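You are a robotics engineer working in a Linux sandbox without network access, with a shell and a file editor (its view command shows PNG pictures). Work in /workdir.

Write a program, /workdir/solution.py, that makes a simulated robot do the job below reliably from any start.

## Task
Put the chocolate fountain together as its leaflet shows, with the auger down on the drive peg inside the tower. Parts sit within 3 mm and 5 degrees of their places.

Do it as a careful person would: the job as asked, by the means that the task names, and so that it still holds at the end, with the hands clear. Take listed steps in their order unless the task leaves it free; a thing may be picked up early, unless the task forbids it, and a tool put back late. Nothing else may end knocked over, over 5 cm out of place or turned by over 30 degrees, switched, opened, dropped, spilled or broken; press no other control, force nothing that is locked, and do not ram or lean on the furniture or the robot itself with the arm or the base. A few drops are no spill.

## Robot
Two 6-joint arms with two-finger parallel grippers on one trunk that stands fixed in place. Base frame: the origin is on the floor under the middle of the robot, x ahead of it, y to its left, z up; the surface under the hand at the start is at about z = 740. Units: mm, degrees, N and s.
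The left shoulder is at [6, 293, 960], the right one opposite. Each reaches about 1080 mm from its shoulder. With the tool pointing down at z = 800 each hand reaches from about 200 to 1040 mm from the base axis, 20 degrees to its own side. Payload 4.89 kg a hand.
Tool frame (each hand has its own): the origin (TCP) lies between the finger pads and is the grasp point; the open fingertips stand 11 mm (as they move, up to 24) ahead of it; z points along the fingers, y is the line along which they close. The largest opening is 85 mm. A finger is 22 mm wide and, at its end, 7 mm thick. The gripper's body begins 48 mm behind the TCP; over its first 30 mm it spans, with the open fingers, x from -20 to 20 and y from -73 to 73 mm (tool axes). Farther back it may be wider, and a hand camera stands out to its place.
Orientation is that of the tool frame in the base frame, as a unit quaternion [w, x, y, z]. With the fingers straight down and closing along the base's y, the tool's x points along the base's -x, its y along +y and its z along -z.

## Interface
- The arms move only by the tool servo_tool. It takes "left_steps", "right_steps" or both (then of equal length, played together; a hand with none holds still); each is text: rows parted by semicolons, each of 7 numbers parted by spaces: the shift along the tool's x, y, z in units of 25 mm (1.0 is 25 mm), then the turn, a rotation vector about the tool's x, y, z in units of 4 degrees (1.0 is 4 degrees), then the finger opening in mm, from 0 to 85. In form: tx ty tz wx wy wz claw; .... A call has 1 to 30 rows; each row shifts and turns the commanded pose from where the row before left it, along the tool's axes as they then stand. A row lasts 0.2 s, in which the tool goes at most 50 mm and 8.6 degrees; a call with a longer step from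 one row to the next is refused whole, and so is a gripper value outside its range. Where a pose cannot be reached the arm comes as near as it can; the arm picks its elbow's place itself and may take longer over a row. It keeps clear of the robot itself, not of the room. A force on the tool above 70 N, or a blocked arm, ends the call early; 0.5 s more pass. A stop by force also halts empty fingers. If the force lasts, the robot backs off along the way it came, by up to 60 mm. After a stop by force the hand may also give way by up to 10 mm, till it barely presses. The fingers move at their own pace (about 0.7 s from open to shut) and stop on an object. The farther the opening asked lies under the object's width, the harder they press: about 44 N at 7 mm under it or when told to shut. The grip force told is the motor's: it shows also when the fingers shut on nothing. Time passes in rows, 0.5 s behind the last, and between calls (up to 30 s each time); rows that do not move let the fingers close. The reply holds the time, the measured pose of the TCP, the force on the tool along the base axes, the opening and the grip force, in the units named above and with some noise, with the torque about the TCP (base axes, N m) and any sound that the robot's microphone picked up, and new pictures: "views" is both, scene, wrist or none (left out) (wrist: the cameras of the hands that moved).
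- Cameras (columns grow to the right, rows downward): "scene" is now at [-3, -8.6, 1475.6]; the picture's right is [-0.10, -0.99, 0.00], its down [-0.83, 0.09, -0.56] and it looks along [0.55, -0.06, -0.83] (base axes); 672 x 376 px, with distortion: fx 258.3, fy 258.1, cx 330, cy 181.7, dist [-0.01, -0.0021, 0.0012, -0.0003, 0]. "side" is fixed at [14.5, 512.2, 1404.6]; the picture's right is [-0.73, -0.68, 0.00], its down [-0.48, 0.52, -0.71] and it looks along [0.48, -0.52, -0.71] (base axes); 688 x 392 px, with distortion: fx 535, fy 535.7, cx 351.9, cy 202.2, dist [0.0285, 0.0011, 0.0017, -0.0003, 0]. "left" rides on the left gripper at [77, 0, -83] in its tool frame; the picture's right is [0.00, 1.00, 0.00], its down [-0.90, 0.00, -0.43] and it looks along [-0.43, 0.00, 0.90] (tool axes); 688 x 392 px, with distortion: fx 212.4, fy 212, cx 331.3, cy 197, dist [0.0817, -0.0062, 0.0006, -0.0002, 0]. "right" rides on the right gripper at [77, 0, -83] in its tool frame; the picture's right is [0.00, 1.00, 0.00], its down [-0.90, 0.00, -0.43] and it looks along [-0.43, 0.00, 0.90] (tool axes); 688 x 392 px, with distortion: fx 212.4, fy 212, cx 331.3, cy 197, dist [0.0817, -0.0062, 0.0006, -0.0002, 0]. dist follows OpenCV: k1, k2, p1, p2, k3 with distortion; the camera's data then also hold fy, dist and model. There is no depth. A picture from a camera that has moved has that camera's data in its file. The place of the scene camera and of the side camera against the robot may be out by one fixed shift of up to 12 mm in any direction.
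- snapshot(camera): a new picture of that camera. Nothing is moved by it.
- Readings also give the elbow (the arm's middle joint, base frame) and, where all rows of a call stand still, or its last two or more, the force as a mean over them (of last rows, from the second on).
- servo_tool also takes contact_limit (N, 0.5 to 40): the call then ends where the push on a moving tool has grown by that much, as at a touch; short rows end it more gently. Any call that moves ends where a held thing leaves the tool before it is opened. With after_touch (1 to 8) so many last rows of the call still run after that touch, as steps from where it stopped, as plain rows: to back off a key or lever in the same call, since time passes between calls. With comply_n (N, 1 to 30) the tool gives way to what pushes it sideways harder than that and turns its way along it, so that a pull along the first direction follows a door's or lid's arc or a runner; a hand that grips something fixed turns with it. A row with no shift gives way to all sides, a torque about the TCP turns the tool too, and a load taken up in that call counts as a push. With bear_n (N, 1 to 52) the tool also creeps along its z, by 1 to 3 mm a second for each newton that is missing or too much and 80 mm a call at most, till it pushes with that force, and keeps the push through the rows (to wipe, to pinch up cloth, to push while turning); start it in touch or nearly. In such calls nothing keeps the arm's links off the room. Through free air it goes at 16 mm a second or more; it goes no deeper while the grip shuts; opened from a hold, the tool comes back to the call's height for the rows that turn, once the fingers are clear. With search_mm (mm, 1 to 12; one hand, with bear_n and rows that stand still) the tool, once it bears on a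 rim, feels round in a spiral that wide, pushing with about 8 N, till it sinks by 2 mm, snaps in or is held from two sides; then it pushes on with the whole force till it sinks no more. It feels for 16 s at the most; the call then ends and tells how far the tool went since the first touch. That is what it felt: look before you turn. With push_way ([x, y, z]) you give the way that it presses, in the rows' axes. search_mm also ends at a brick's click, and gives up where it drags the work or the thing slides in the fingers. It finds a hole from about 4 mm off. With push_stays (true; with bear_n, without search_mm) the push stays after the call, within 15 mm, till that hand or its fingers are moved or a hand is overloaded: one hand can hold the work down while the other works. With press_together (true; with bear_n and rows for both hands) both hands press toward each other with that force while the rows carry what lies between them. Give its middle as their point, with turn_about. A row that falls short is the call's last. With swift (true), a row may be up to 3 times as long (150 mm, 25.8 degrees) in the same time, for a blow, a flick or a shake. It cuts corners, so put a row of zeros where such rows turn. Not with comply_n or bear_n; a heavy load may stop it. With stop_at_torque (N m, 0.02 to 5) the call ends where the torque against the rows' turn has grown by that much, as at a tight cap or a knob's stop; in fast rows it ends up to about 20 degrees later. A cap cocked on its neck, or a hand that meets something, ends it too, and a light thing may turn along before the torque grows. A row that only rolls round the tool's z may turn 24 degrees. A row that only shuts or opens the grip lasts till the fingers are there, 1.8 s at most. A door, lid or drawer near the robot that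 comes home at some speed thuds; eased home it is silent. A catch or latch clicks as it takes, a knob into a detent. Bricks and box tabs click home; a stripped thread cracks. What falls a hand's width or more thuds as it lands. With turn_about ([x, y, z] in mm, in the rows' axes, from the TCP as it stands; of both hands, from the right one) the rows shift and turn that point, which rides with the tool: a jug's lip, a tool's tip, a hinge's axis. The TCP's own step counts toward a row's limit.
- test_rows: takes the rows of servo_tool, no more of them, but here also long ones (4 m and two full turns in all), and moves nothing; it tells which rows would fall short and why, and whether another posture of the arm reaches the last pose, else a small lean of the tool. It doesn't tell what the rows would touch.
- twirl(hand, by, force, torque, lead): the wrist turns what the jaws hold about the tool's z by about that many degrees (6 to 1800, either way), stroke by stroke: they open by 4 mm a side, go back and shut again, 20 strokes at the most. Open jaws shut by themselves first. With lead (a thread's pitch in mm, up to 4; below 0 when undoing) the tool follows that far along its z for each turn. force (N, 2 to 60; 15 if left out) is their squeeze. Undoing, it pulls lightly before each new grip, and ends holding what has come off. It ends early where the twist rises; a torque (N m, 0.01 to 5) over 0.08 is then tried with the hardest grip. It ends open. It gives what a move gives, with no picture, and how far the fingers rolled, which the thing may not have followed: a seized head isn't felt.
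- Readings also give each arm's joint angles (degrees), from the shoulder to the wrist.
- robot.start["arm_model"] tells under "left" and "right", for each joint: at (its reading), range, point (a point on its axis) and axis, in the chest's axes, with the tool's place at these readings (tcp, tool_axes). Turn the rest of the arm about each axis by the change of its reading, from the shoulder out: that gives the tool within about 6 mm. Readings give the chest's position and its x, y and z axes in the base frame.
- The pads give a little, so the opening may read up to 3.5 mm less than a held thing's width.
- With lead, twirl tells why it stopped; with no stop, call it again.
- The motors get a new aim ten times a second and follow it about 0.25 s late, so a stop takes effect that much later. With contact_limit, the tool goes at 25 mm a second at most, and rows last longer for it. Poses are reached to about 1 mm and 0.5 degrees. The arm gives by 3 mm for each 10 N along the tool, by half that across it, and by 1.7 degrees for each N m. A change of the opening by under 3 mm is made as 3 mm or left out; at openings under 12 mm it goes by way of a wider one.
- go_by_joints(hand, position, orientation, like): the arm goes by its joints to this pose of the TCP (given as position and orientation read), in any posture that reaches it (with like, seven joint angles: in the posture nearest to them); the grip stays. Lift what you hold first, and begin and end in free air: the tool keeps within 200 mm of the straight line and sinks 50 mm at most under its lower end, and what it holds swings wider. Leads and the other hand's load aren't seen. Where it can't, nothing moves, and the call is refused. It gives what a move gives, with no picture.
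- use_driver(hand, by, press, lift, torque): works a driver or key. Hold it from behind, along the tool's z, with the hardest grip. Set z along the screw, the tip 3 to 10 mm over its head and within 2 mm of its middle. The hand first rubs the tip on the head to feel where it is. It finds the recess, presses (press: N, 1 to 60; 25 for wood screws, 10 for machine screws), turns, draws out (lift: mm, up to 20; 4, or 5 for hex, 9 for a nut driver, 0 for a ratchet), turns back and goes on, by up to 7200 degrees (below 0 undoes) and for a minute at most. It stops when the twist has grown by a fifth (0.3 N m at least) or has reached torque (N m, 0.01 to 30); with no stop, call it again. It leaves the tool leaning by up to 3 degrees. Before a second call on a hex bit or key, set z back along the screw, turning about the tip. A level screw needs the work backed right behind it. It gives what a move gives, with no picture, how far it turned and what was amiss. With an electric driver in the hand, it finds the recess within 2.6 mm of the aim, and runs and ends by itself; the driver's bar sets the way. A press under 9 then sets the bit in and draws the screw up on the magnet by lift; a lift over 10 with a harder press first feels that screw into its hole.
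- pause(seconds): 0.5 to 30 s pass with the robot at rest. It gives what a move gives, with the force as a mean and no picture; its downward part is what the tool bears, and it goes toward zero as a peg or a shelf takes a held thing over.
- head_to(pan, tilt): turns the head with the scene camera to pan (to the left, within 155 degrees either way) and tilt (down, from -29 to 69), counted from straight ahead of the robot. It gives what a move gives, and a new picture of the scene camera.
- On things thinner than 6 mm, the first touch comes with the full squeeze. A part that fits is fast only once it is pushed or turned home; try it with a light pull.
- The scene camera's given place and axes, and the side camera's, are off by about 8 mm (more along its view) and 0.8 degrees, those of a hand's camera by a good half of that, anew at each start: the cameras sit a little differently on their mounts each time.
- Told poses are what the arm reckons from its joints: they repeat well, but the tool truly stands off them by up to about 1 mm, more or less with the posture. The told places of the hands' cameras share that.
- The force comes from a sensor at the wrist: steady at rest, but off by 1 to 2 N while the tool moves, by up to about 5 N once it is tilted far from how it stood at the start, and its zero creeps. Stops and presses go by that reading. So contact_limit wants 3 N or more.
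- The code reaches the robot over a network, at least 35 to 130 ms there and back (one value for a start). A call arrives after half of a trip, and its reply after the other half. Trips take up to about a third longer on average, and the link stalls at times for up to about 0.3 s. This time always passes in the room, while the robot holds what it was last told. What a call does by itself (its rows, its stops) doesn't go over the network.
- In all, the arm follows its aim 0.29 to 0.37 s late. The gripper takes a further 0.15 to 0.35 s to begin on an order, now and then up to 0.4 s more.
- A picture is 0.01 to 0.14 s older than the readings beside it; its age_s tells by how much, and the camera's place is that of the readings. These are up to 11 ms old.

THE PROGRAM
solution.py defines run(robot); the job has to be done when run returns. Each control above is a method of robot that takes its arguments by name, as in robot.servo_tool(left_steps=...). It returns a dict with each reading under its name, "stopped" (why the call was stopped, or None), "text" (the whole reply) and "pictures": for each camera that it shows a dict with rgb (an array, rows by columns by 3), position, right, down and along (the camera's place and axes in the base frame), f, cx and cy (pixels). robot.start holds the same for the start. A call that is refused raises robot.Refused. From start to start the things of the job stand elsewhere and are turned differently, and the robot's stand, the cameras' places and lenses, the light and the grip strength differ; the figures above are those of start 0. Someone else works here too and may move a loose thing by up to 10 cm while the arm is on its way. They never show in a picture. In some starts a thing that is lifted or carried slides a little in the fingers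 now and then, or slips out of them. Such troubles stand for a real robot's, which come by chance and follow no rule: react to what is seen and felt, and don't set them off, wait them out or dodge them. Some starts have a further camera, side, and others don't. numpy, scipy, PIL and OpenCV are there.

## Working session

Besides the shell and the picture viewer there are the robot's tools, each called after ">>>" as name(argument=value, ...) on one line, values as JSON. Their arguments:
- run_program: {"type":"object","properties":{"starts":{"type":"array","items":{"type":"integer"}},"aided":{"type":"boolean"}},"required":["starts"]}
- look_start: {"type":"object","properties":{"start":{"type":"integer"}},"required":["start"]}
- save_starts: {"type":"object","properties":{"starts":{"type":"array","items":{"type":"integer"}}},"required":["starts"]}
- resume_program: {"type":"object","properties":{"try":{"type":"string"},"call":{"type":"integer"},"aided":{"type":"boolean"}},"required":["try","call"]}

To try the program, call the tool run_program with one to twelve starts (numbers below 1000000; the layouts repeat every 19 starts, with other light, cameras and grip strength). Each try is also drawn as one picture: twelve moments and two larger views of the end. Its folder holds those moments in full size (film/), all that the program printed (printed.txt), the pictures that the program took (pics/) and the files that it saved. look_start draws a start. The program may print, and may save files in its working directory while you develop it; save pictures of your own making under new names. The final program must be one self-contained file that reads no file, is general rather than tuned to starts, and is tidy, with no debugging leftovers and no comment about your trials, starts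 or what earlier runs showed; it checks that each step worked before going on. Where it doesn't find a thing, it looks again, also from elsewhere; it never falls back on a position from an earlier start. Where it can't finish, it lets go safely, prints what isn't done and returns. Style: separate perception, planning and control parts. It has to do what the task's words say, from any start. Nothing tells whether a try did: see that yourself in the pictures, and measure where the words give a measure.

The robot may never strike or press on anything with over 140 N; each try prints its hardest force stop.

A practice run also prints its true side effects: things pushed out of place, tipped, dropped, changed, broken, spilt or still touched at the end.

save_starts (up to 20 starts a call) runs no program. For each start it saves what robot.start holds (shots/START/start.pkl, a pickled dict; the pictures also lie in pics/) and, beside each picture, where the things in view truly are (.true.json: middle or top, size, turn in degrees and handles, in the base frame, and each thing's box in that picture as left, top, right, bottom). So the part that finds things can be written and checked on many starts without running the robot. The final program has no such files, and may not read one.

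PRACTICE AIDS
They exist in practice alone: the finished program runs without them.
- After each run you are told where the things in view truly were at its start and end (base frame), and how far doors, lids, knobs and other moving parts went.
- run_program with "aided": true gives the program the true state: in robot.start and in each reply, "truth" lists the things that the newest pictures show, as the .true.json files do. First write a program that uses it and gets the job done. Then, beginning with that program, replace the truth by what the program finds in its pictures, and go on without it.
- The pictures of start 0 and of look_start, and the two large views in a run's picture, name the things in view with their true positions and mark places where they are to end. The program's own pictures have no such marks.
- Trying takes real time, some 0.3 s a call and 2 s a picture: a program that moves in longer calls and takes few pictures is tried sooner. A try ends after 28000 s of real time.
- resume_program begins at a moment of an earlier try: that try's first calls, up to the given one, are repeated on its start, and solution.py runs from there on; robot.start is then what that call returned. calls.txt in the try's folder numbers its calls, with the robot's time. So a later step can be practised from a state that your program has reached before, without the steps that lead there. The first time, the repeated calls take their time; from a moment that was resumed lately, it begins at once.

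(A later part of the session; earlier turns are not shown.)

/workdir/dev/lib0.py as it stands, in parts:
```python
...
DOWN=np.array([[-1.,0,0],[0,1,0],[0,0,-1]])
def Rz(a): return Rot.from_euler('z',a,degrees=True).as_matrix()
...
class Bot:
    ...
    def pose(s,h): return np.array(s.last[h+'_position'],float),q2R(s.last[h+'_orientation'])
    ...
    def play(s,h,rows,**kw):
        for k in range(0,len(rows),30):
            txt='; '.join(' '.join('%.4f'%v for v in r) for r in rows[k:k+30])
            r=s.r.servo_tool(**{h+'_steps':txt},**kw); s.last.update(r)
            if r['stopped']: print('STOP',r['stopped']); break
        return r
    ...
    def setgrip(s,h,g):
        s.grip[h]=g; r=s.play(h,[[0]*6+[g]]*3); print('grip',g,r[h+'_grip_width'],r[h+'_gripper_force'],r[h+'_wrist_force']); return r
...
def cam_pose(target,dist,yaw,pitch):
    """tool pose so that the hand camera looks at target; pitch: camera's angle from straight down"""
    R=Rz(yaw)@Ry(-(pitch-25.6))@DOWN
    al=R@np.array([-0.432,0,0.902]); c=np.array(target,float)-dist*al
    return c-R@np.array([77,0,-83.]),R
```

View /tmp/a.png

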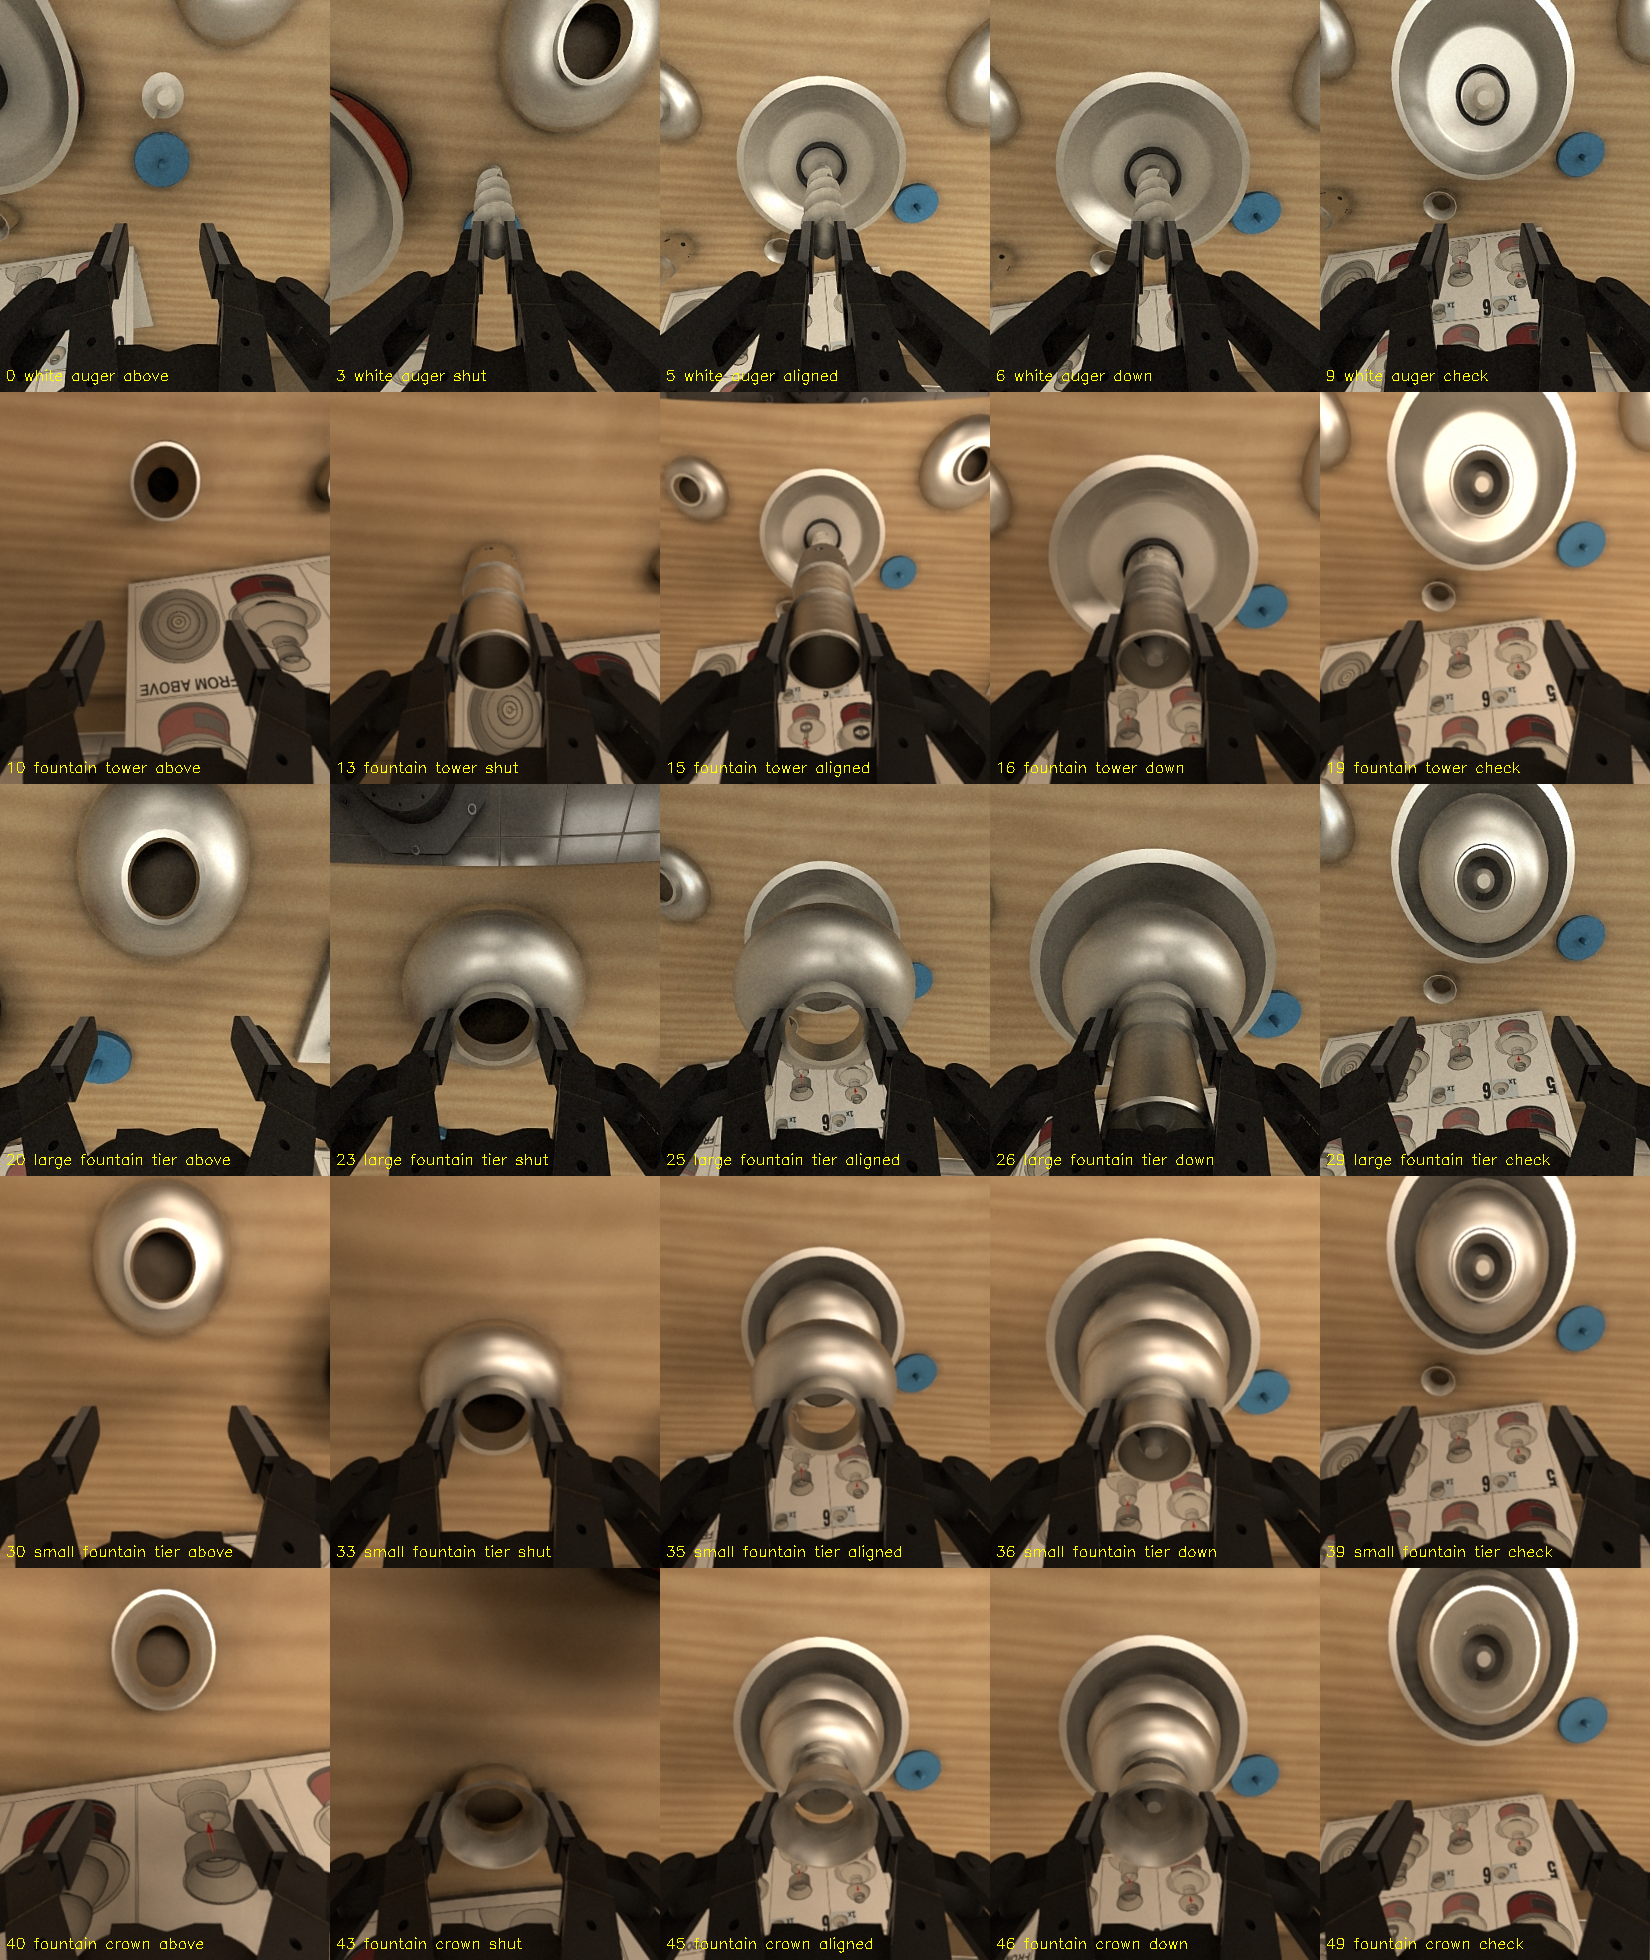

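```bash
cd /workdir; cat > dev/e4.py <<'EOF'
import io
def tr(b,name):
    for t in b.last.get('truth',[]):
        if name in t['name']: return t
def short(t): return None if t is None else (t['centre'],t['yaw'],t['tilt'],t['foot_top_z'])
class Bot2(Bot):
    def __init__(s,robot):
        Bot.__init__(s,robot); s.cmd={h:s.pose(h) for h in('left','right')}
    def go(s,h,p,R,grip=None,step=40,ang=7,say=False,**kw):
        if grip is not None: s.grip[h]=grip
        p0,R0=s.cmd[h]; p=np.array(p,float)
        rv=Rot.from_matrix(R0.T@R).as_rotvec()
        n=max(1,int(np.ceil(max(np.linalg.norm(p-p0)/step,np.degrees(np.linalg.norm(rv))/ang))))
        rows=[list((R0@Rot.from_rotvec(rv*i/n).as_matrix()).T@(p-p0)/n/25)+list(np.degrees(rv)/n/4)+[s.grip[h]] for i in range(n)]
        r=s.play(h,rows,**kw)
        pp,RR=s.pose(h)
        s.cmd[h]=(p,R) if not r['stopped'] and np.linalg.norm(pp-p)<4 else (pp,RR)
        if say or np.linalg.norm(pp-p)>2: print('go',h,np.round(p,1),'err',np.round(pp-p,1),np.degrees(Rot.from_matrix(RR@R.T).as_rotvec()).round(2),'w',r[h+'_grip_width'],'t',r['t'])
        return r
    def snap(s,c,tag=''):
        r=s.r.snapshot(camera=c); s.last.update(r)
        s.log.append(dict(tag=tag,cam=c,pic=r['pictures'][c],state={k:v for k,v in s.last.items() if k not in('pictures','arm_model')}))
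        return r
def run(robot):
    b=Bot2(robot)
    for c,p in robot.start['pictures'].items(): b.log.append(dict(tag='start',cam=c,pic=p,state={k:v for k,v in robot.start.items() if k!='pictures'}))
    try: main(b,robot)
    finally: pickle.dump(b.log,open('log.pkl','wb'))
def main(b,robot):
    T={t['name']:t for t in robot.start['truth']}
    def upd():
        for t in b.last['truth']:
            if t['name'] in T and np.linalg.norm(np.subtract(t['centre'],T[t['name']]['centre']))>5 and t['name']!=cur[0]: print('MOVED',t['name'],short(T[t['name']]),short(t),b.last['t'])
            T[t['name']]=t
    cur=[None]
    C=lambda n:np.array(T[n]['centre'])
    BASE='chocolate fountain base'; bx,by=C(BASE)[:2]
    home={'left':[500,max(by+420,350),1100],'right':list(b.pose('right')[0][:2])+[1100]}
    for h,sg in(('left',1),('right',-1)):
        b.go(h,[*b.pose(h)[0][:2],1080],DOWN)
        for dx,dy in((-80,220),(120,220),(120,0)):
            b.go(h,[max(bx+dx,380),by+sg*dy,1060],DOWN); b.snap(h,'survey'); upd()
        for pitch,yaw,d in((25,0,290),(25,70,225),(25,-70,225),(0,0,225),(42,0,235),(25,0,215)):
            p,R=cam_pose([*C(BASE)[:2],815],d,yaw,pitch)
            b.go(h,p,R); b.snap(h,'calib'); upd()
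        b.go(h,[bx,by,1080],DOWN); b.go(h,home[h],DOWN)
    def job(name,ztcp,zseat,bottom_clear,open0):
        cur[0]=None
        c=C(name); h='left' if c[1]>by-20 else 'right'
        o='left' if h=='right' else 'right'
        if np.linalg.norm(b.pose(o)[0]-home[o])>20: b.go(o,home[o],DOWN)
        def plan():
            c=C(name); best=None
            for yaw in(0,20,-20,40,-40,60,-60,80,-80,100,-100):
                R=Rz(yaw)@DOWN; cl=30
                for q,r in(((80,0,-83),30),((0,55,-50),22),((0,-55,-50),22),((0,45,0),15),((0,-45,0),15)):
                    P=np.array([*c[:2],ztcp])+R@q
                    for n,t in T.items():
                        if n==name or 'leaflet' in n or 'board' in n or t['tilt']>20: continue
                        cl=min(cl,max(np.linalg.norm(P[:2]-t['centre'][:2])-t['size'][0]/2,P[2]-t['foot_top_z'][1])-r)
                sc=cl-abs(yaw)*0.05
                if best is None or sc>best[0]: best=(sc,R,yaw)
            return c[:2],best[1]
        top=T[name]['foot_top_z'][1]; dz=T[name]['foot_top_z'][0]-740
        for k in range(3):
            xy,R=plan()
            b.go(h,[*xy,1020],R,grip=85); b.go(h,[*xy,max(top+50,ztcp+40)],R); b.snap(h,name+' over'); upd()
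            if np.linalg.norm(C(name)[:2]-xy)<3: break
        if T[name]['tilt']>20: print('LYING',name); return True
        b.go(h,[*xy,ztcp+dz+25],R,grip=open0); b.go(h,[*xy,ztcp+dz],R,contact_limit=6,say=True)
        cur[0]=name
        b.setgrip(h,0); b.snap(h,name+' shut'); print(name,'shut',short(tr(b,name)),b.pose(h)[0])
        z0=b.pose(h)[0][2]-dz; zc=z0+bottom_clear-740
        def rep(tag):
            b.snap(h,name+' '+tag); upd(); t=tr(b,name); p,RR=b.pose(h)
            print('  ',tag,'rel',None if t is None else (RR.T@(t['centre']-p)).round(1),short(t),'w',b.last[h+'_grip_width'],'t',b.last['t'])
            return b.last[h+'_grip_width']>5
        b.go(h,[*xy,max(zc+25,1020 if 'auger' in name else 0)],R)
        if not rep('lifted'): return lost(h,name)
        b.go(h,[*C(BASE)[:2],b.cmd[h][0][2]],DOWN)
        b.go(h,[*C(BASE)[:2],zc+8],DOWN,say=True)
        r=robot.pause(seconds=1); b.last.update(r); print('   settled',(b.pose(h)[0]-b.cmd[h][0]).round(1),np.degrees(Rot.from_matrix(b.pose(h)[1]@DOWN.T).as_rotvec()).round(2))
        if not rep('aligned'): return lost(h,name)
        b.go(h,[*C(BASE)[:2],z0+zseat-740-4],DOWN,step=8,contact_limit=6); rep('down')
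        b.setgrip(h,open0); b.go(h,[*C(BASE)[:2],T[name]['foot_top_z'][1]+60 if 'tier' not in name else 990],DOWN,grip=85); b.snap(h,name+' check'); upd(); print('   END',name,short(T[name]))
        b.go(h,[*C(BASE)[:2],1050],DOWN)
        return True
    def lost(h,name):
        print('LOST',name); b.go(h,[*b.pose(h)[0][:2],1060],DOWN,grip=85); robot.pause(seconds=2); b.snap(h,'lost'); b.snap('scene','lost'); upd(); print(short(T[name])); return True
    job('white auger',877,808,835,45)
    job('fountain tower',868,808,945,70)
    job('large fountain tier',790,850,945,80)
    job('small fountain tier',784,886,945,75)
    job('fountain crown',767,932,945,80)
EOF
cat dev/lib0.py dev/e4.py > solution.py
```

```text
(no output)
```

>>> run_program(starts=[1,2,3,4,5,6], aided=true)

```text
start 1: the program ran to its end; ended at 189 s after 140 calls; force stops 0; side effects: none; picture: runs/006_start1/film.png
truly, at the start (base frame, mm): chocolate fountain base middle [581.0, -56.0, 787.0], turned 4.0 degrees; white auger middle [759.0, 11.0, 807.0], turned 169.0 degrees; fountain tower middle [734.0, -96.0, 808.0], turned -96.0 degrees; large fountain tier middle [537.0, 231.0, 761.0], turned -146.0 degrees; small fountain tier middle [647.0, -359.0, 758.0], turned -174.0 degrees; fountain crown middle [520.0, -214.0, 754.0], turned -21.0 degrees; drying peg middle [705.0, 120.0, 754.0], turned -90.0 degrees; brass thumb nut middle [585.0, 370.0, 756.0], turned 90.0 degrees; piston rod middle [675.0, 430.0, 838.0], turned -90.0 degrees; coil spring middle [675.0, 370.0, 765.0], turned -90.0 degrees
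truly, at the end (base frame, mm): chocolate fountain base middle [581.0, -56.0, 787.0], turned 4.0 degrees; white auger middle [581.0, -56.0, 888.0], turned 149.0 degrees; fountain tower middle [581.0, -56.0, 876.0], turned -96.0 degrees; large fountain tier middle [581.0, -56.0, 861.0], turned -146.0 degrees; small fountain tier middle [581.0, -56.0, 904.0], turned -174.0 degrees; fountain crown middle [582.0, -56.0, 946.0], turned -61.0 degrees; piston rod middle [675.0, 430.0, 838.0], turned -90.0 degrees; brass thumb nut middle [585.0, 370.0, 756.0], turned 90.0 degrees; brass thumb nut middle [585.0, 430.0, 756.0], turned 90.0 degrees; drying peg middle [705.0, 120.0, 754.0], turned -90.0 degrees; coil spring middle [675.0, 370.0, 765.0], turned -90.0 degrees; white parts board middle [630.0, 400.0, 765.0], turned -90.0 degrees; glaze depositor middle [605.0, 610.0, 842.0], turned -90.0 degrees
370.0, 756.0], 90.0, 0, [750.0, 763.0]) 165.1
MOVED brass thumb nut ([585.0, 370.0, 756.0], 90.0, 0, [750.0, 763.0]) ([585.0, 430.0, 756.0], 90.0, 0, [750.0, 763.0]) 165.1
   END small fountain tier ([581.0, -56.0, 904.0], -174.0, 0, [886.0, 922.0])
MOVED brass thumb nut ([585.0, 430.0, 756.0], 90.0, 0, [750.0, 763.0]) ([585.0, 370.0, 756.0], 90.0, 0, [750.0, 763.0]) 170.3
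MOVED brass thumb nut ([585.0, 370.0, 756.0], 90.0, 0, [750.0, 763.0]) ([585.0, 430.0, 756.0], 90.0, 0, [750.0, 763.0]) 170.3
go right [ 520. -214.  767.] err [-0.6 -0.1 -0.5] [ 0.15 -0.07  0.13] w 79.9 t 173.8
grip 0 55.6 40.9 [0.0, -0.8, 0.0]
fountain crown shut ([520.0, -213.0, 754.0], -21.0, 0, [740.0, 768.0]) [ 519.4 -214.1  766.7]
MOVED brass thumb nut ([585.0, 430.0, 756.0], 90.0, 0, [750.0, 763.0]) ([585.0, 370.0, 756.0], 90.0, 0, [750.0, 763.0]) 177.8
MOVED brass thumb nut ([585.0, 370.0, 756.0], 90.0, 0, [750.0, 763.0]) ([585.0, 430.0, 756.0], 90.0, 0, [750.0, 763.0]) 177.8
   lifted rel [-1.2  0.5 12.4] ([520.0, -213.0, 984.0], -21.0, 0, [970.0, 998.0]) w 55.6 t 177.8
go right [581.  -56.  979.7] err [-0.3  0.5 -0.6] [-0.34  0.11  0.  ] w 55.6 t 180.8
   settled [-0.3  0.4 -0.4] [-0.34  0.11  0.  ]
MOVED brass thumb nut ([585.0, 430.0, 756.0], 90.0, 0, [750.0, 763.0]) ([585.0, 370.0, 756.0], 90.0, 0, [750.0, 763.0]) 182.4
MOVED brass thumb nut ([585.0, 370.0, 756.0], 90.0, 0, [750.0, 763.0]) ([585.0, 430.0, 756.0], 90.0, 0, [750.0, 763.0]) 182.4
   aligned rel [-0.3  0.7 12.3] ([581.0, -55.0, 967.0], -61.0, 0, [952.0, 981.0]) w 55.6 t 182.4
STOP stopped in row 4 (right hand): the force on the tool changed by as much as was asked; the commanded pose now lies on the row's line, as far along as the tool got
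go right [581.  -56.  954.7] err [0.  0.5 4. ] [-0.23  0.11  0.  ] w 55.6 t 184.4
MOVED brass thumb nut ([585.0, 430.0, 756.0], 90.0, 0, [750.0, 763.0]) ([585.0, 370.0, 756.0], 90.0, 0, [750.0, 763.0]) 184.4
MOVED brass thumb nut ([585.0, 370.0, 756.0], 90.0, 0, [750.0, 763.0]) ([585.0, 430.0, 756.0], 90.0, 0, [750.0, 763.0]) 184.4
   down rel [-1.   0.6 12.7] ([582.0, -55.0, 946.0], -61.0, 0, [932.0, 960.0]) w 55.6 t 184.4
grip 80 79.9 0.1 [-0.1, -0.6, 0.2]
MOVED brass thumb nut ([585.0, 430.0, 756.0], 90.0, 0, [750.0, 763.0]) ([585.0, 370.0, 756.0], 90.0, 0, [750.0, 763.0]) 188.3
MOVED brass thumb nut ([585.0, 370.0, 756.0], 90.0, 0, [750.0, 763.0]) ([585.0, 430.0, 756.0], 90.0, 0, [750.0, 763.0]) 188.3
   END fountain crown ([582.0, -56.0, 946.0], -61.0, 0, [932.0, 960.0])

start 2: the program ran to its end; ended at 191 s after 140 calls; force stops 0; side effects: none; picture: runs/006_start2/film.png
truly, at the start (base frame, mm): chocolate fountain base middle [578.0, -74.0, 787.0], turned -92.0 degrees; white auger middle [441.0, -1.0, 807.0], turned 54.0 degrees; fountain tower middle [730.0, -180.0, 808.0], turned 119.0 degrees; large fountain tier middle [529.0, 152.0, 761.0], turned -92.0 degrees; small fountain tier middle [526.0, -258.0, 758.0], turned -25.0 degrees; fountain crown middle [694.0, -314.0, 754.0], turned -92.0 degrees; drying peg middle [655.0, 120.0, 754.0], turned -90.0 degrees; fountain leaflet middle [893.0, 47.0, 873.0], turned -88.0 degrees; brass thumb nut middle [535.0, 370.0, 756.0], turned 90.0 degrees; coil spring middle [625.0, 370.0, 765.0], turned -90.0 degrees; piston rod middle [625.0, 430.0, 838.0], turned -90.0 degrees; white parts board middle [580.0, 400.0, 765.0], turned -90.0 degrees
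truly, at the end (base frame, mm): chocolate fountain base middle [578.0, -74.0, 787.0], turned -92.0 degrees; white auger middle [579.0, -74.0, 888.0], turned 54.0 degrees; fountain tower middle [579.0, -74.0, 876.0], turned 119.0 degrees; large fountain tier middle [578.0, -74.0, 861.0], turned -92.0 degrees; small fountain tier middle [579.0, -73.0, 904.0], turned -45.0 degrees; fountain crown middle [579.0, -74.0, 946.0], turned -92.0 degrees; piston rod middle [625.0, 430.0, 838.0], turned -90.0 degrees; brass thumb nut middle [535.0, 370.0, 756.0], turned 90.0 degrees; brass thumb nut middle [535.0, 430.0, 756.0], turned 90.0 degrees; coil spring middle [625.0, 370.0, 765.0], turned -90.0 degrees; white parts board middle [580.0, 400.0, 765.0], turned -90.0 degrees; drying peg middle [655.0, 120.0, 754.0], turned -90.0 degrees; fountain leaflet middle [893.0, 47.0, 873.0], turned -88.0 degrees; glaze depositor middle [555.0, 610.0, 842.0], turned -90.0 degrees

   END small fountain tier ([579.0, -73.0, 904.0], -45.0, 0, [886.0, 922.0])
go right [ 694. -314.  818.] err [-2.3 -1.5  0.8] [-0.23  0.23 -0.23] w 85.1 t 171.3
MOVED brass thumb nut ([535.0, 430.0, 756.0], 90.0, 0, [750.0, 763.0]) ([535.0, 370.0, 756.0], 90.0, 0, [750.0, 763.0]) 171.3
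MOVED brass thumb nut ([535.0, 370.0, 756.0], 90.0, 0, [750.0, 763.0]) ([535.0, 430.0, 756.0], 90.0, 0, [750.0, 763.0]) 171.3
go right [ 694. -314.  792.] err [-2.4 -1.6 -0.1] [-0.23  0.23 -0.23] w 80.5 t 173.0
go right [ 694. -314.  767.] err [-1.9 -1.7  0.5] [-0.23  0.23 -0.23] w 80.5 t 174.7
grip 0 55.6 30.5 [-0.2, -0.4, 3.6]
fountain crown shut ([694.0, -315.0, 754.0], -92.0, 0, [740.0, 768.0]) [ 692.2 -315.7  767.9]
MOVED brass thumb nut ([535.0, 430.0, 756.0], 90.0, 0, [750.0, 763.0]) ([535.0, 370.0, 756.0], 90.0, 0, [750.0, 763.0]) 179.1
MOVED brass thumb nut ([535.0, 370.0, 756.0], 90.0, 0, [750.0, 763.0]) ([535.0, 430.0, 756.0], 90.0, 0, [750.0, 763.0]) 179.1
   lifted rel [-1.6 -0.  14.2] ([694.0, -315.0, 984.0], -92.0, 0, [970.0, 999.0]) w 55.6 t 179.1
go right [578.  -74.  980.9] err [-0.3  0.5 -0.5] [-0.11  0.23 -0.23] w 55.6 t 182.3
   settled [-0.2  0.4 -0.6] [-0.11  0.23 -0.23]
MOVED brass thumb nut ([535.0, 430.0, 756.0], 90.0, 0, [750.0, 763.0]) ([535.0, 370.0, 756.0], 90.0, 0, [750.0, 763.0]) 183.9
MOVED brass thumb nut ([535.0, 370.0, 756.0], 90.0, 0, [750.0, 763.0]) ([535.0, 430.0, 756.0], 90.0, 0, [750.0, 763.0]) 183.9
   aligned rel [-2.3 -0.4 13.3] ([580.0, -74.0, 967.0], -92.0, 0, [953.0, 981.0]) w 55.6 t 183.9
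STOP stopped in row 4 (right hand): the force on the tool changed by as much as was asked; the commanded pose now lies on the row's line, as far along as the tool got
go right [578.  -74.  955.9] err [-0.7  0.3  4. ] [-0.11  0.23 -0.23] w 55.6 t 186.0
MOVED brass thumb nut ([535.0, 430.0, 756.0], 90.0, 0, [750.0, 763.0]) ([535.0, 370.0, 756.0], 90.0, 0, [750.0, 763.0]) 186.0
MOVED brass thumb nut ([535.0, 370.0, 756.0], 90.0, 0, [750.0, 763.0]) ([535.0, 430.0, 756.0], 90.0, 0, [750.0, 763.0]) 186.0
   down rel [-1.8 -0.3 13.9] ([579.0, -74.0, 946.0], -92.0, 0, [932.0, 960.0]) w 55.6 t 186.0
grip 80 79.9 0.1 [0.0, 0.1, 0.8]
MOVED brass thumb nut ([535.0, 430.0, 756.0], 90.0, 0, [750.0, 763.0]) ([535.0, 370.0, 756.0], 90.0, 0, [750.0, 763.0]) 189.8
MOVED brass thumb nut ([535.0, 370.0, 756.0], 90.0, 0, [750.0, 763.0]) ([535.0, 430.0, 756.0], 90.0, 0, [750.0, 763.0]) 189.8
   END fountain crown ([579.0, -74.0, 946.0], -92.0, 0, [932.0, 960.0])

start 3: the program ran to its end; ended at 178 s after 134 calls; force stops 0; side effects: none; picture: runs/006_start3/film.png
truly, at the start (base frame, mm): chocolate fountain base middle [625.0, 0.0, 787.0], turned -94.0 degrees; white auger middle [692.0, 279.0, 807.0], turned 168.0 degrees; fountain tower middle [479.0, 17.0, 808.0], turned -172.0 degrees; large fountain tier middle [523.0, 241.0, 761.0], turned -85.0 degrees; small fountain tier middle [624.0, -301.0, 758.0], turned -100.0 degrees; fountain crown middle [683.0, -161.0, 754.0], turned -63.0 degrees; drying peg middle [705.0, 170.0, 754.0], turned -90.0 degrees; brass thumb nut middle [585.0, 420.0, 756.0], turned 90.0 degrees; fountain leaflet middle [953.0, 97.0, 873.0], turned -98.0 degrees; piston rod middle [675.0, 480.0, 838.0], turned -90.0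 degrees; coil spring middle [675.0, 420.0, 765.0], turned -90.0 degrees
truly, at the end (base frame, mm): chocolate fountain base middle [625.0, 0.0, 787.0], turned -94.0 degrees; white auger middle [632.0, -19.0, 882.0], turned 147.0 degrees; fountain tower middle [631.0, -17.0, 880.0], turned -171.0 degrees; large fountain tier middle [523.0, 244.0, 761.0], turned -83.0 degrees; small fountain tier middle [624.0, -302.0, 758.0], turned -106.0 degrees; fountain crown middle [601.0, 61.0, 836.0], turned -176.0 degrees; piston rod middle [675.0, 480.0, 838.0], turned -90.0 degrees; brass thumb nut middle [585.0, 420.0, 756.0], turned 90.0 degrees; brass thumb nut middle [585.0, 480.0, 756.0], turned 90.0 degrees; drying peg middle [705.0, 170.0, 754.0], turned -90.0 degrees; coil spring middle [675.0, 420.0, 765.0], turned -90.0 degrees; white parts board middle [630.0, 450.0, 765.0], turned -90.0 degrees; fountain leaflet middle [953.0, 97.0, 873.0], turned -98.0 degrees; glaze depositor middle [605.0, 660.0, 842.0], turned -90.0 degrees
0, [750.0, 763.0]) ([585.0, 420.0, 756.0], 90.0, 0, [750.0, 763.0]) 151.1
MOVED brass thumb nut ([585.0, 420.0, 756.0], 90.0, 0, [750.0, 763.0]) ([585.0, 480.0, 756.0], 90.0, 0, [750.0, 763.0]) 151.1
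([624.0, -302.0, 758.0], -106.0, 0, [740.0, 776.0])
MOVED brass thumb nut ([585.0, 480.0, 756.0], 90.0, 0, [750.0, 763.0]) ([585.0, 420.0, 756.0], 90.0, 0, [750.0, 763.0]) 159.1
MOVED brass thumb nut ([585.0, 420.0, 756.0], 90.0, 0, [750.0, 763.0]) ([585.0, 480.0, 756.0], 90.0, 0, [750.0, 763.0]) 159.1
go right [ 683. -161.  767.] err [-0.4 -0.4  0.1] [ 0.24 -0.1  -0.23] w 80.0 t 162.6
grip 0 55.2 22.3 [0.5, -0.7, 0.1]
fountain crown shut ([683.0, -161.0, 754.0], -63.0, 0, [740.0, 768.0]) [ 682.7 -161.3  767.5]
MOVED brass thumb nut ([585.0, 480.0, 756.0], 90.0, 0, [750.0, 763.0]) ([585.0, 420.0, 756.0], 90.0, 0, [750.0, 763.0]) 166.6
MOVED brass thumb nut ([585.0, 420.0, 756.0], 90.0, 0, [750.0, 763.0]) ([585.0, 480.0, 756.0], 90.0, 0, [750.0, 763.0]) 166.6
   lifted rel [-0.4  0.4 14. ] ([683.0, -161.0, 984.0], -63.0, 0, [970.0, 999.0]) w 55.2 t 166.6
go right [625.    0.  980.5] err [0.1 0.1 0.2] [ 0.    0.11 -0.23] w 54.2 t 170.8
   settled [0.1 0.  0.4] [ 0.    0.11 -0.23]
MOVED brass thumb nut ([585.0, 480.0, 756.0], 90.0, 0, [750.0, 763.0]) ([585.0, 420.0, 756.0], 90.0, 0, [750.0, 763.0]) 172.5
MOVED brass thumb nut ([585.0, 420.0, 756.0], 90.0, 0, [750.0, 763.0]) ([585.0, 480.0, 756.0], 90.0, 0, [750.0, 763.0]) 172.5
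   aligned rel [ 0.1  1.  13.9] ([625.0, 1.0, 967.0], -140.0, 0, [953.0, 981.0]) w 54.2 t 172.5
STOP stopped in row 2 (right hand): the force on the tool changed by as much as was asked; the commanded pose now lies on the row's line, as far along as the tool got
go right [625.    0.  955.5] err [ 0.4 -0.3 21.6] [ 0.    0.11 -0.23] w 54.2 t 173.8
MOVED brass thumb nut ([585.0, 480.0, 756.0], 90.0, 0, [750.0, 763.0]) ([585.0, 420.0, 756.0], 90.0, 0, [750.0, 763.0]) 173.8
MOVED brass thumb nut ([585.0, 420.0, 756.0], 90.0, 0, [750.0, 763.0]) ([585.0, 480.0, 756.0], 90.0, 0, [750.0, 763.0]) 173.8
   down rel [ 0.4  0.3 13.1] ([625.0, 0.0, 964.0], -139.0, 2, [949.0, 980.0]) w 54.2 t 173.8
grip 80 80.0 0.1 [-0.5, -0.8, -0.9]
MOVED brass thumb nut ([585.0, 480.0, 756.0], 90.0, 0, [750.0, 763.0]) ([585.0, 420.0, 756.0], 90.0, 0, [750.0, 763.0]) 177.1
MOVED brass thumb nut ([585.0, 420.0, 756.0], 90.0, 0, [750.0, 763.0]) ([585.0, 480.0, 756.0], 90.0, 0, [750.0, 763.0]) 177.1
   END fountain crown ([601.0, 61.0, 836.0], -176.0, 140, [803.0, 870.0])

start 4: the program ran to its end; ended at 168 s after 132 calls; force stops 0; side effects: none; picture: runs/006_start4/film.png
truly, at the start (base frame, mm): chocolate fountain base middle [669.0, -51.0, 787.0], turned -87.0 degrees; white auger middle [843.0, 111.0, 807.0], turned 129.0 degrees; fountain tower middle [822.0, -56.0, 808.0], turned 170.0 degrees; large fountain tier middle [599.0, 237.0, 761.0], turned 174.0 degrees; small fountain tier middle [593.0, -286.0, 758.0], turned -175.0 degrees; fountain crown middle [745.0, -249.0, 754.0], turned -44.0 degrees; brass thumb nut middle [635.0, 370.0, 756.0], turned 90.0 degrees; piston rod middle [725.0, 430.0, 838.0], turned -90.0 degrees; drying peg middle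 [755.0, 120.0, 754.0], turned -90.0 degrees; coil spring middle [725.0, 370.0, 765.0], turned -90.0 degrees; brass thumb nut middle [635.0, 430.0, 756.0], turned 90.0 degrees; white parts board middle [680.0, 400.0, 765.0], turned -90.0 degrees
truly, at the end (base frame, mm): chocolate fountain base middle [669.0, -51.0, 787.0], turned -87.0 degrees; white auger middle [670.0, -58.0, 888.0], turned 127.0 degrees; fountain tower middle [823.0, -57.0, 808.0], turned 166.0 degrees; large fountain tier middle [670.0, -51.0, 830.0], turned 174.0 degrees; small fountain tier middle [669.0, -50.0, 852.0], turned -174.0 degrees; fountain crown middle [668.0, -61.0, 924.0], turned -50.0 degrees; piston rod middle [725.0, 430.0, 838.0], turned -90.0 degrees; drying peg middle [755.0, 120.0, 754.0], turned -90.0 degrees; brass thumb nut middle [635.0, 370.0, 756.0], turned 90.0 degrees; brass thumb nut middle [635.0, 430.0, 756.0], turned 90.0 degrees; white parts board middle [680.0, 400.0, 765.0], turned -90.0 degrees; coil spring middle [725.0, 370.0, 765.0], turned -90.0 degrees; glaze depositor middle [655.0, 610.0, 842.0], turned -90.0 degrees; fountain leaflet middle [1018.0, 61.0, 873.0], turned -98.0 degrees
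]) w 45.9 t 141.7
grip 75 75.3 0.0 [0.4, 0.7, 1.5]
MOVED brass thumb nut ([635.0, 430.0, 756.0], 90.0, 0, [750.0, 763.0]) ([635.0, 370.0, 756.0], 90.0, 0, [750.0, 763.0]) 144.7
MOVED brass thumb nut ([635.0, 370.0, 756.0], 90.0, 0, [750.0, 763.0]) ([635.0, 430.0, 756.0], 90.0, 0, [750.0, 763.0]) 144.7
   END small fountain tier ([669.0, -50.0, 852.0], -174.0, 1, [832.0, 871.0])
MOVED brass thumb nut ([635.0, 430.0, 756.0], 90.0, 0, [750.0, 763.0]) ([635.0, 370.0, 756.0], 90.0, 0, [750.0, 763.0]) 149.8
MOVED brass thumb nut ([635.0, 370.0, 756.0], 90.0, 0, [750.0, 763.0]) ([635.0, 430.0, 756.0], 90.0, 0, [750.0, 763.0]) 149.8
go right [ 745. -249.  767.] err [ 1.5  0.3 -0.3] [ 0.   -0.11 -0.11] w 80.0 t 153.2
grip 0 53.6 44.5 [-0.6, 0.9, 0.8]
fountain crown shut ([745.0, -248.0, 754.0], -45.0, 0, [740.0, 768.0]) [ 746.5 -248.7  767. ]
MOVED brass thumb nut ([635.0, 430.0, 756.0], 90.0, 0, [750.0, 763.0]) ([635.0, 370.0, 756.0], 90.0, 0, [750.0, 763.0]) 157.8
MOVED brass thumb nut ([635.0, 370.0, 756.0], 90.0, 0, [750.0, 763.0]) ([635.0, 430.0, 756.0], 90.0, 0, [750.0, 763.0]) 157.8
   lifted rel [ 0.9  0.  12.8] ([745.0, -249.0, 983.0], -45.0, 0, [969.0, 997.0]) w 53.6 t 157.8
go right [669. -51. 980.] err [0.3 0.6 0.1] [ 0.   -0.23 -0.11] w 53.6 t 160.8
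   settled [ 0.7  0.6 -1. ] [ 0.   -0.23 -0.11]
MOVED brass thumb nut ([635.0, 430.0, 756.0], 90.0, 0, [750.0, 763.0]) ([635.0, 370.0, 756.0], 90.0, 0, [750.0, 763.0]) 162.4
MOVED brass thumb nut ([635.0, 370.0, 756.0], 90.0, 0, [750.0, 763.0]) ([635.0, 430.0, 756.0], 90.0, 0, [750.0, 763.0]) 162.4
   aligned rel [ 0.8  0.4 13. ] ([669.0, -50.0, 966.0], -45.0, 0, [952.0, 980.0]) w 53.6 t 162.4
MOVED brass thumb nut ([635.0, 430.0, 756.0], 90.0, 0, [750.0, 763.0]) ([635.0, 370.0, 756.0], 90.0, 0, [750.0, 763.0]) 164.3
MOVED brass thumb nut ([635.0, 370.0, 756.0], 90.0, 0, [750.0, 763.0]) ([635.0, 430.0, 756.0], 90.0, 0, [750.0, 763.0]) 164.3
   down rel [ 0.6  0.8 12.8] ([669.0, -50.0, 942.0], -45.0, 0, [928.0, 956.0]) w 53.6 t 164.3
grip 80 80.3 0.2 [-0.2, 0.8, 1.2]
MOVED white auger ([669.0, -51.0, 888.0], 126.0, 0, [821.0, 955.0]) ([670.0, -58.0, 888.0], 127.0, 6, [819.0, 957.0]) 167.3
MOVED brass thumb nut ([635.0, 430.0, 756.0], 90.0, 0, [750.0, 763.0]) ([635.0, 370.0, 756.0], 90.0, 0, [750.0, 763.0]) 167.3
MOVED brass thumb nut ([635.0, 370.0, 756.0], 90.0, 0, [750.0, 763.0]) ([635.0, 430.0, 756.0], 90.0, 0, [750.0, 763.0]) 167.3
   END fountain crown ([668.0, -61.0, 924.0], -50.0, 33, [892.0, 955.0])

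start 5: the program ran to its end; ended at 164 s after 124 calls; force stops 0; side effects: none; picture: runs/006_start5/film.png
truly, at the start (base frame, mm): chocolate fountain base middle [583.0, -30.0, 787.0], turned -88.0 degrees; white auger middle [669.0, 207.0, 754.0], turned 51.0 degrees; fountain tower middle [691.0, -195.0, 808.0], turned -126.0 degrees; large fountain tier middle [550.0, 249.0, 761.0], turned -99.0 degrees; small fountain tier middle [512.0, -267.0, 758.0], turned -64.0 degrees; fountain crown middle [696.0, -343.0, 754.0], turned 128.0 degrees; drying peg middle [655.0, 120.0, 754.0], turned -90.0 degrees; brass thumb nut middle [535.0, 370.0, 756.0], turned 90.0 degrees; piston rod middle [625.0, 430.0, 838.0], turned -90.0 degrees; coil spring middle [625.0, 370.0, 765.0], turned -90.0 degrees; fountain leaflet middle [883.0, 67.0, 873.0], turned -81.0 degrees; white parts board middle [580.0, 400.0, 765.0], turned -90.0 degrees; brass thumb nut middle [535.0, 430.0, 756.0], turned 90.0 degrees
truly, at the end (base frame, mm): chocolate fountain base middle [583.0, -30.0, 787.0], turned -88.0 degrees; white auger middle [670.0, 207.0, 754.0], turned 50.0 degrees; fountain tower middle [583.0, -30.0, 876.0], turned -126.0 degrees; large fountain tier middle [584.0, -30.0, 861.0], turned -101.0 degrees; small fountain tier middle [583.0, -30.0, 904.0], turned -64.0 degrees; fountain crown middle [583.0, -30.0, 946.0], turned 129.0 degrees; piston rod middle [625.0, 430.0, 838.0], turned -90.0 degrees; brass thumb nut middle [535.0, 370.0, 756.0], turned 90.0 degrees; brass thumb nut middle [535.0, 430.0, 756.0], turned 90.0 degrees; drying peg middle [655.0, 120.0, 754.0], turned -90.0 degrees; coil spring middle [625.0, 370.0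, 765.0], turned -90.0 degrees; white parts board middle [580.0, 400.0, 765.0], turned -90.0 degrees; glaze depositor middle [555.0, 610.0, 842.0], turned -90.0 degrees; fountain leaflet middle [883.0, 67.0, 873.0], turned -81.0 degrees
, 0, [750.0, 763.0]) ([535.0, 370.0, 756.0], 90.0, 0, [750.0, 763.0]) 139.5
MOVED brass thumb nut ([535.0, 370.0, 756.0], 90.0, 0, [750.0, 763.0]) ([535.0, 430.0, 756.0], 90.0, 0, [750.0, 763.0]) 139.5
   END small fountain tier ([583.0, -30.0, 904.0], -64.0, 0, [886.0, 922.0])
MOVED brass thumb nut ([535.0, 430.0, 756.0], 90.0, 0, [750.0, 763.0]) ([535.0, 370.0, 756.0], 90.0, 0, [750.0, 763.0]) 145.0
MOVED brass thumb nut ([535.0, 370.0, 756.0], 90.0, 0, [750.0, 763.0]) ([535.0, 430.0, 756.0], 90.0, 0, [750.0, 763.0]) 145.0
go right [ 696. -343.  767.] err [ 0.1 -0.7  0.1] [0. 0. 0.] w 80.0 t 148.2
grip 0 54.8 43.7 [-0.2, 0.1, 0.2]
fountain crown shut ([696.0, -344.0, 754.0], 129.0, 0, [740.0, 768.0]) [ 696.1 -343.6  767.4]
MOVED brass thumb nut ([535.0, 430.0, 756.0], 90.0, 0, [750.0, 763.0]) ([535.0, 370.0, 756.0], 90.0, 0, [750.0, 763.0]) 152.7
MOVED brass thumb nut ([535.0, 370.0, 756.0], 90.0, 0, [750.0, 763.0]) ([535.0, 430.0, 756.0], 90.0, 0, [750.0, 763.0]) 152.7
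   lifted rel [ 1.  -0.6 13.3] ([695.0, -344.0, 984.0], 129.0, 0, [970.0, 998.0]) w 54.8 t 152.7
go right [583.  -30.  980.4] err [-0.3 -0.4  0.2] [0. 0. 0.] w 54.8 t 156.2
   settled [-0.3 -0.4 -0. ] [0. 0. 0.]
MOVED brass thumb nut ([535.0, 430.0, 756.0], 90.0, 0, [750.0, 763.0]) ([535.0, 370.0, 756.0], 90.0, 0, [750.0, 763.0]) 157.7
MOVED brass thumb nut ([535.0, 370.0, 756.0], 90.0, 0, [750.0, 763.0]) ([535.0, 430.0, 756.0], 90.0, 0, [750.0, 763.0]) 157.7
   aligned rel [ 0.7  0.4 13.4] ([582.0, -30.0, 967.0], 129.0, 0, [953.0, 981.0]) w 54.8 t 157.7
STOP stopped in row 4 (right hand): the force on the tool changed by as much as was asked; the commanded pose now lies on the row's line, as far along as the tool got
go right [583.  -30.  955.4] err [0.1 0.  3.9] [ 0.   -0.11  0.  ] w 54.8 t 159.7
MOVED brass thumb nut ([535.0, 430.0, 756.0], 90.0, 0, [750.0, 763.0]) ([535.0, 370.0, 756.0], 90.0, 0, [750.0, 763.0]) 159.7
MOVED brass thumb nut ([535.0, 370.0, 756.0], 90.0, 0, [750.0, 763.0]) ([535.0, 430.0, 756.0], 90.0, 0, [750.0, 763.0]) 159.7
   down rel [ 0.1  0.  13.3] ([583.0, -30.0, 946.0], 129.0, 0, [932.0, 960.0]) w 54.8 t 159.7
grip 80 80.4 0.1 [0.5, 0.0, 0.2]
MOVED brass thumb nut ([535.0, 430.0, 756.0], 90.0, 0, [750.0, 763.0]) ([535.0, 370.0, 756.0], 90.0, 0, [750.0, 763.0]) 162.5
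MOVED brass thumb nut ([535.0, 370.0, 756.0], 90.0, 0, [750.0, 763.0]) ([535.0, 430.0, 756.0], 90.0, 0, [750.0, 763.0]) 162.5
   END fountain crown ([583.0, -30.0, 946.0], 129.0, 0, [932.0, 960.0])

start 6: the program ran to its end; ended at 176 s after 138 calls; force stops 0; side effects: none; picture: runs/006_start6/film.png
truly, at the start (base frame, mm): chocolate fountain base middle [441.0, 19.0, 787.0], turned -87.0 degrees; white auger middle [624.0, 68.0, 817.0], turned -135.0 degrees; fountain tower middle [529.0, -244.0, 808.0], turned 74.0 degrees; large fountain tier middle [409.0, 221.0, 761.0], turned -171.0 degrees; small fountain tier middle [400.0, -152.0, 758.0], turned 91.0 degrees; fountain crown middle [621.0, -127.0, 754.0], turned 74.0 degrees; drying peg middle [609.0, 42.0, 754.0], turned -94.0 degrees; fountain leaflet middle [828.0, 45.0, 873.0], turned -86.0 degrees; coil spring middle [525.0, 420.0, 765.0], turned -90.0 degrees; piston rod middle [525.0, 480.0, 838.0], turned -90.0 degrees; brass thumb nut middle [435.0, 420.0, 756.0], turned 90.0 degrees; white parts board middle [480.0, 450.0, 765.0], turned -90.0 degrees; brass thumb nut middle [435.0, 480.0, 756.0], turned 90.0 degrees
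truly, at the end (base frame, mm): chocolate fountain base middle [441.0, 19.0, 787.0], turned -87.0 degrees; white auger middle [441.0, 19.0, 875.0], turned -153.0 degrees; fountain tower middle [529.0, -244.0, 808.0], turned 87.0 degrees; large fountain tier middle [441.0, 18.0, 830.0], turned -169.0 degrees; small fountain tier middle [441.0, 22.0, 852.0], turned 55.0 degrees; fountain crown middle [447.0, 21.0, 907.0], turned 39.0 degrees; piston rod middle [525.0, 480.0, 838.0], turned -90.0 degrees; coil spring middle [525.0, 420.0, 765.0], turned -90.0 degrees; drying peg middle [609.0, 42.0, 754.0], turned -94.0 degrees; brass thumb nut middle [435.0, 420.0, 756.0], turned 90.0 degrees; brass thumb nut middle [435.0, 480.0, 756.0], turned 90.0 degrees; white parts board middle [480.0, 450.0, 765.0], turned -90.0 degrees; glaze depositor middle [455.0, 660.0, 842.0], turned -90.0 degrees; fountain leaflet middle [828.0, 45.0, 873.0], turned -86.0 degrees
) ([435.0, 480.0, 756.0], 90.0, 0, [750.0, 763.0]) 150.0
   down rel [ 0.4 -0.1 25.4] ([441.0, 20.0, 900.0], 51.0, 0, [882.0, 918.0]) w 46.0 t 150.0
grip 75 75.2 0.0 [0.9, 0.4, 0.2]
MOVED brass thumb nut ([435.0, 480.0, 756.0], 90.0, 0, [750.0, 763.0]) ([435.0, 420.0, 756.0], 90.0, 0, [750.0, 763.0]) 153.1
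MOVED brass thumb nut ([435.0, 420.0, 756.0], 90.0, 0, [750.0, 763.0]) ([435.0, 480.0, 756.0], 90.0, 0, [750.0, 763.0]) 153.1
   END small fountain tier ([441.0, 22.0, 852.0], 55.0, 3, [830.0, 874.0])
MOVED brass thumb nut ([435.0, 480.0, 756.0], 90.0, 0, [750.0, 763.0]) ([435.0, 420.0, 756.0], 90.0, 0, [750.0, 763.0]) 158.2
MOVED brass thumb nut ([435.0, 420.0, 756.0], 90.0, 0, [750.0, 763.0]) ([435.0, 480.0, 756.0], 90.0, 0, [750.0, 763.0]) 158.2
go right [ 621. -127.  767.] err [ 0.3  0.5 -0.3] [ 0.11  0.   -0.11] w 80.0 t 161.6
grip 0 53.5 35.6 [0.2, 0.1, 2.8]
fountain crown shut ([621.0, -126.0, 754.0], 74.0, 0, [740.0, 768.0]) [ 621.3 -126.4  766.9]
MOVED brass thumb nut ([435.0, 480.0, 756.0], 90.0, 0, [750.0, 763.0]) ([435.0, 420.0, 756.0], 90.0, 0, [750.0, 763.0]) 165.5
MOVED brass thumb nut ([435.0, 420.0, 756.0], 90.0, 0, [750.0, 763.0]) ([435.0, 480.0, 756.0], 90.0, 0, [750.0, 763.0]) 165.5
   lifted rel [-0.2  1.7 24. ] ([621.0, -125.0, 972.0], 75.0, 4, [956.0, 989.0]) w 53.5 t 165.5
go right [441.   19.  979.9] err [ 0.3  0.3 -0.6] [ 0.11  0.   -0.11] w 53.5 t 168.4
   settled [ 0.3  0.3 -0.4] [ 0.11  0.   -0.11]
MOVED brass thumb nut ([435.0, 480.0, 756.0], 90.0, 0, [750.0, 763.0]) ([435.0, 420.0, 756.0], 90.0, 0, [750.0, 763.0]) 169.9
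MOVED brass thumb nut ([435.0, 420.0, 756.0], 90.0, 0, [750.0, 763.0]) ([435.0, 480.0, 756.0], 90.0, 0, [750.0, 763.0]) 169.9
   aligned rel [ 0.3  1.7 23.5] ([441.0, 21.0, 956.0], 75.0, 7, [938.0, 974.0]) w 53.5 t 169.9
MOVED brass thumb nut ([435.0, 480.0, 756.0], 90.0, 0, [750.0, 763.0]) ([435.0, 420.0, 756.0], 90.0, 0, [750.0, 763.0]) 171.7
MOVED brass thumb nut ([435.0, 420.0, 756.0], 90.0, 0, [750.0, 763.0]) ([435.0, 480.0, 756.0], 90.0, 0, [750.0, 763.0]) 171.7
   down rel [ 0.6  2.7 23.9] ([441.0, 22.0, 931.0], 75.0, 7, [913.0, 949.0]) w 53.5 t 171.7
grip 80 80.5 0.1 [0.2, 0.0, 0.0]
MOVED brass thumb nut ([435.0, 480.0, 756.0], 90.0, 0, [750.0, 763.0]) ([435.0, 420.0, 756.0], 90.0, 0, [750.0, 763.0]) 174.8
MOVED brass thumb nut ([435.0, 420.0, 756.0], 90.0, 0, [750.0, 763.0]) ([435.0, 480.0, 756.0], 90.0, 0, [750.0, 763.0]) 174.8
   END fountain crown ([447.0, 21.0, 907.0], 39.0, 36, [875.0, 940.0])
```

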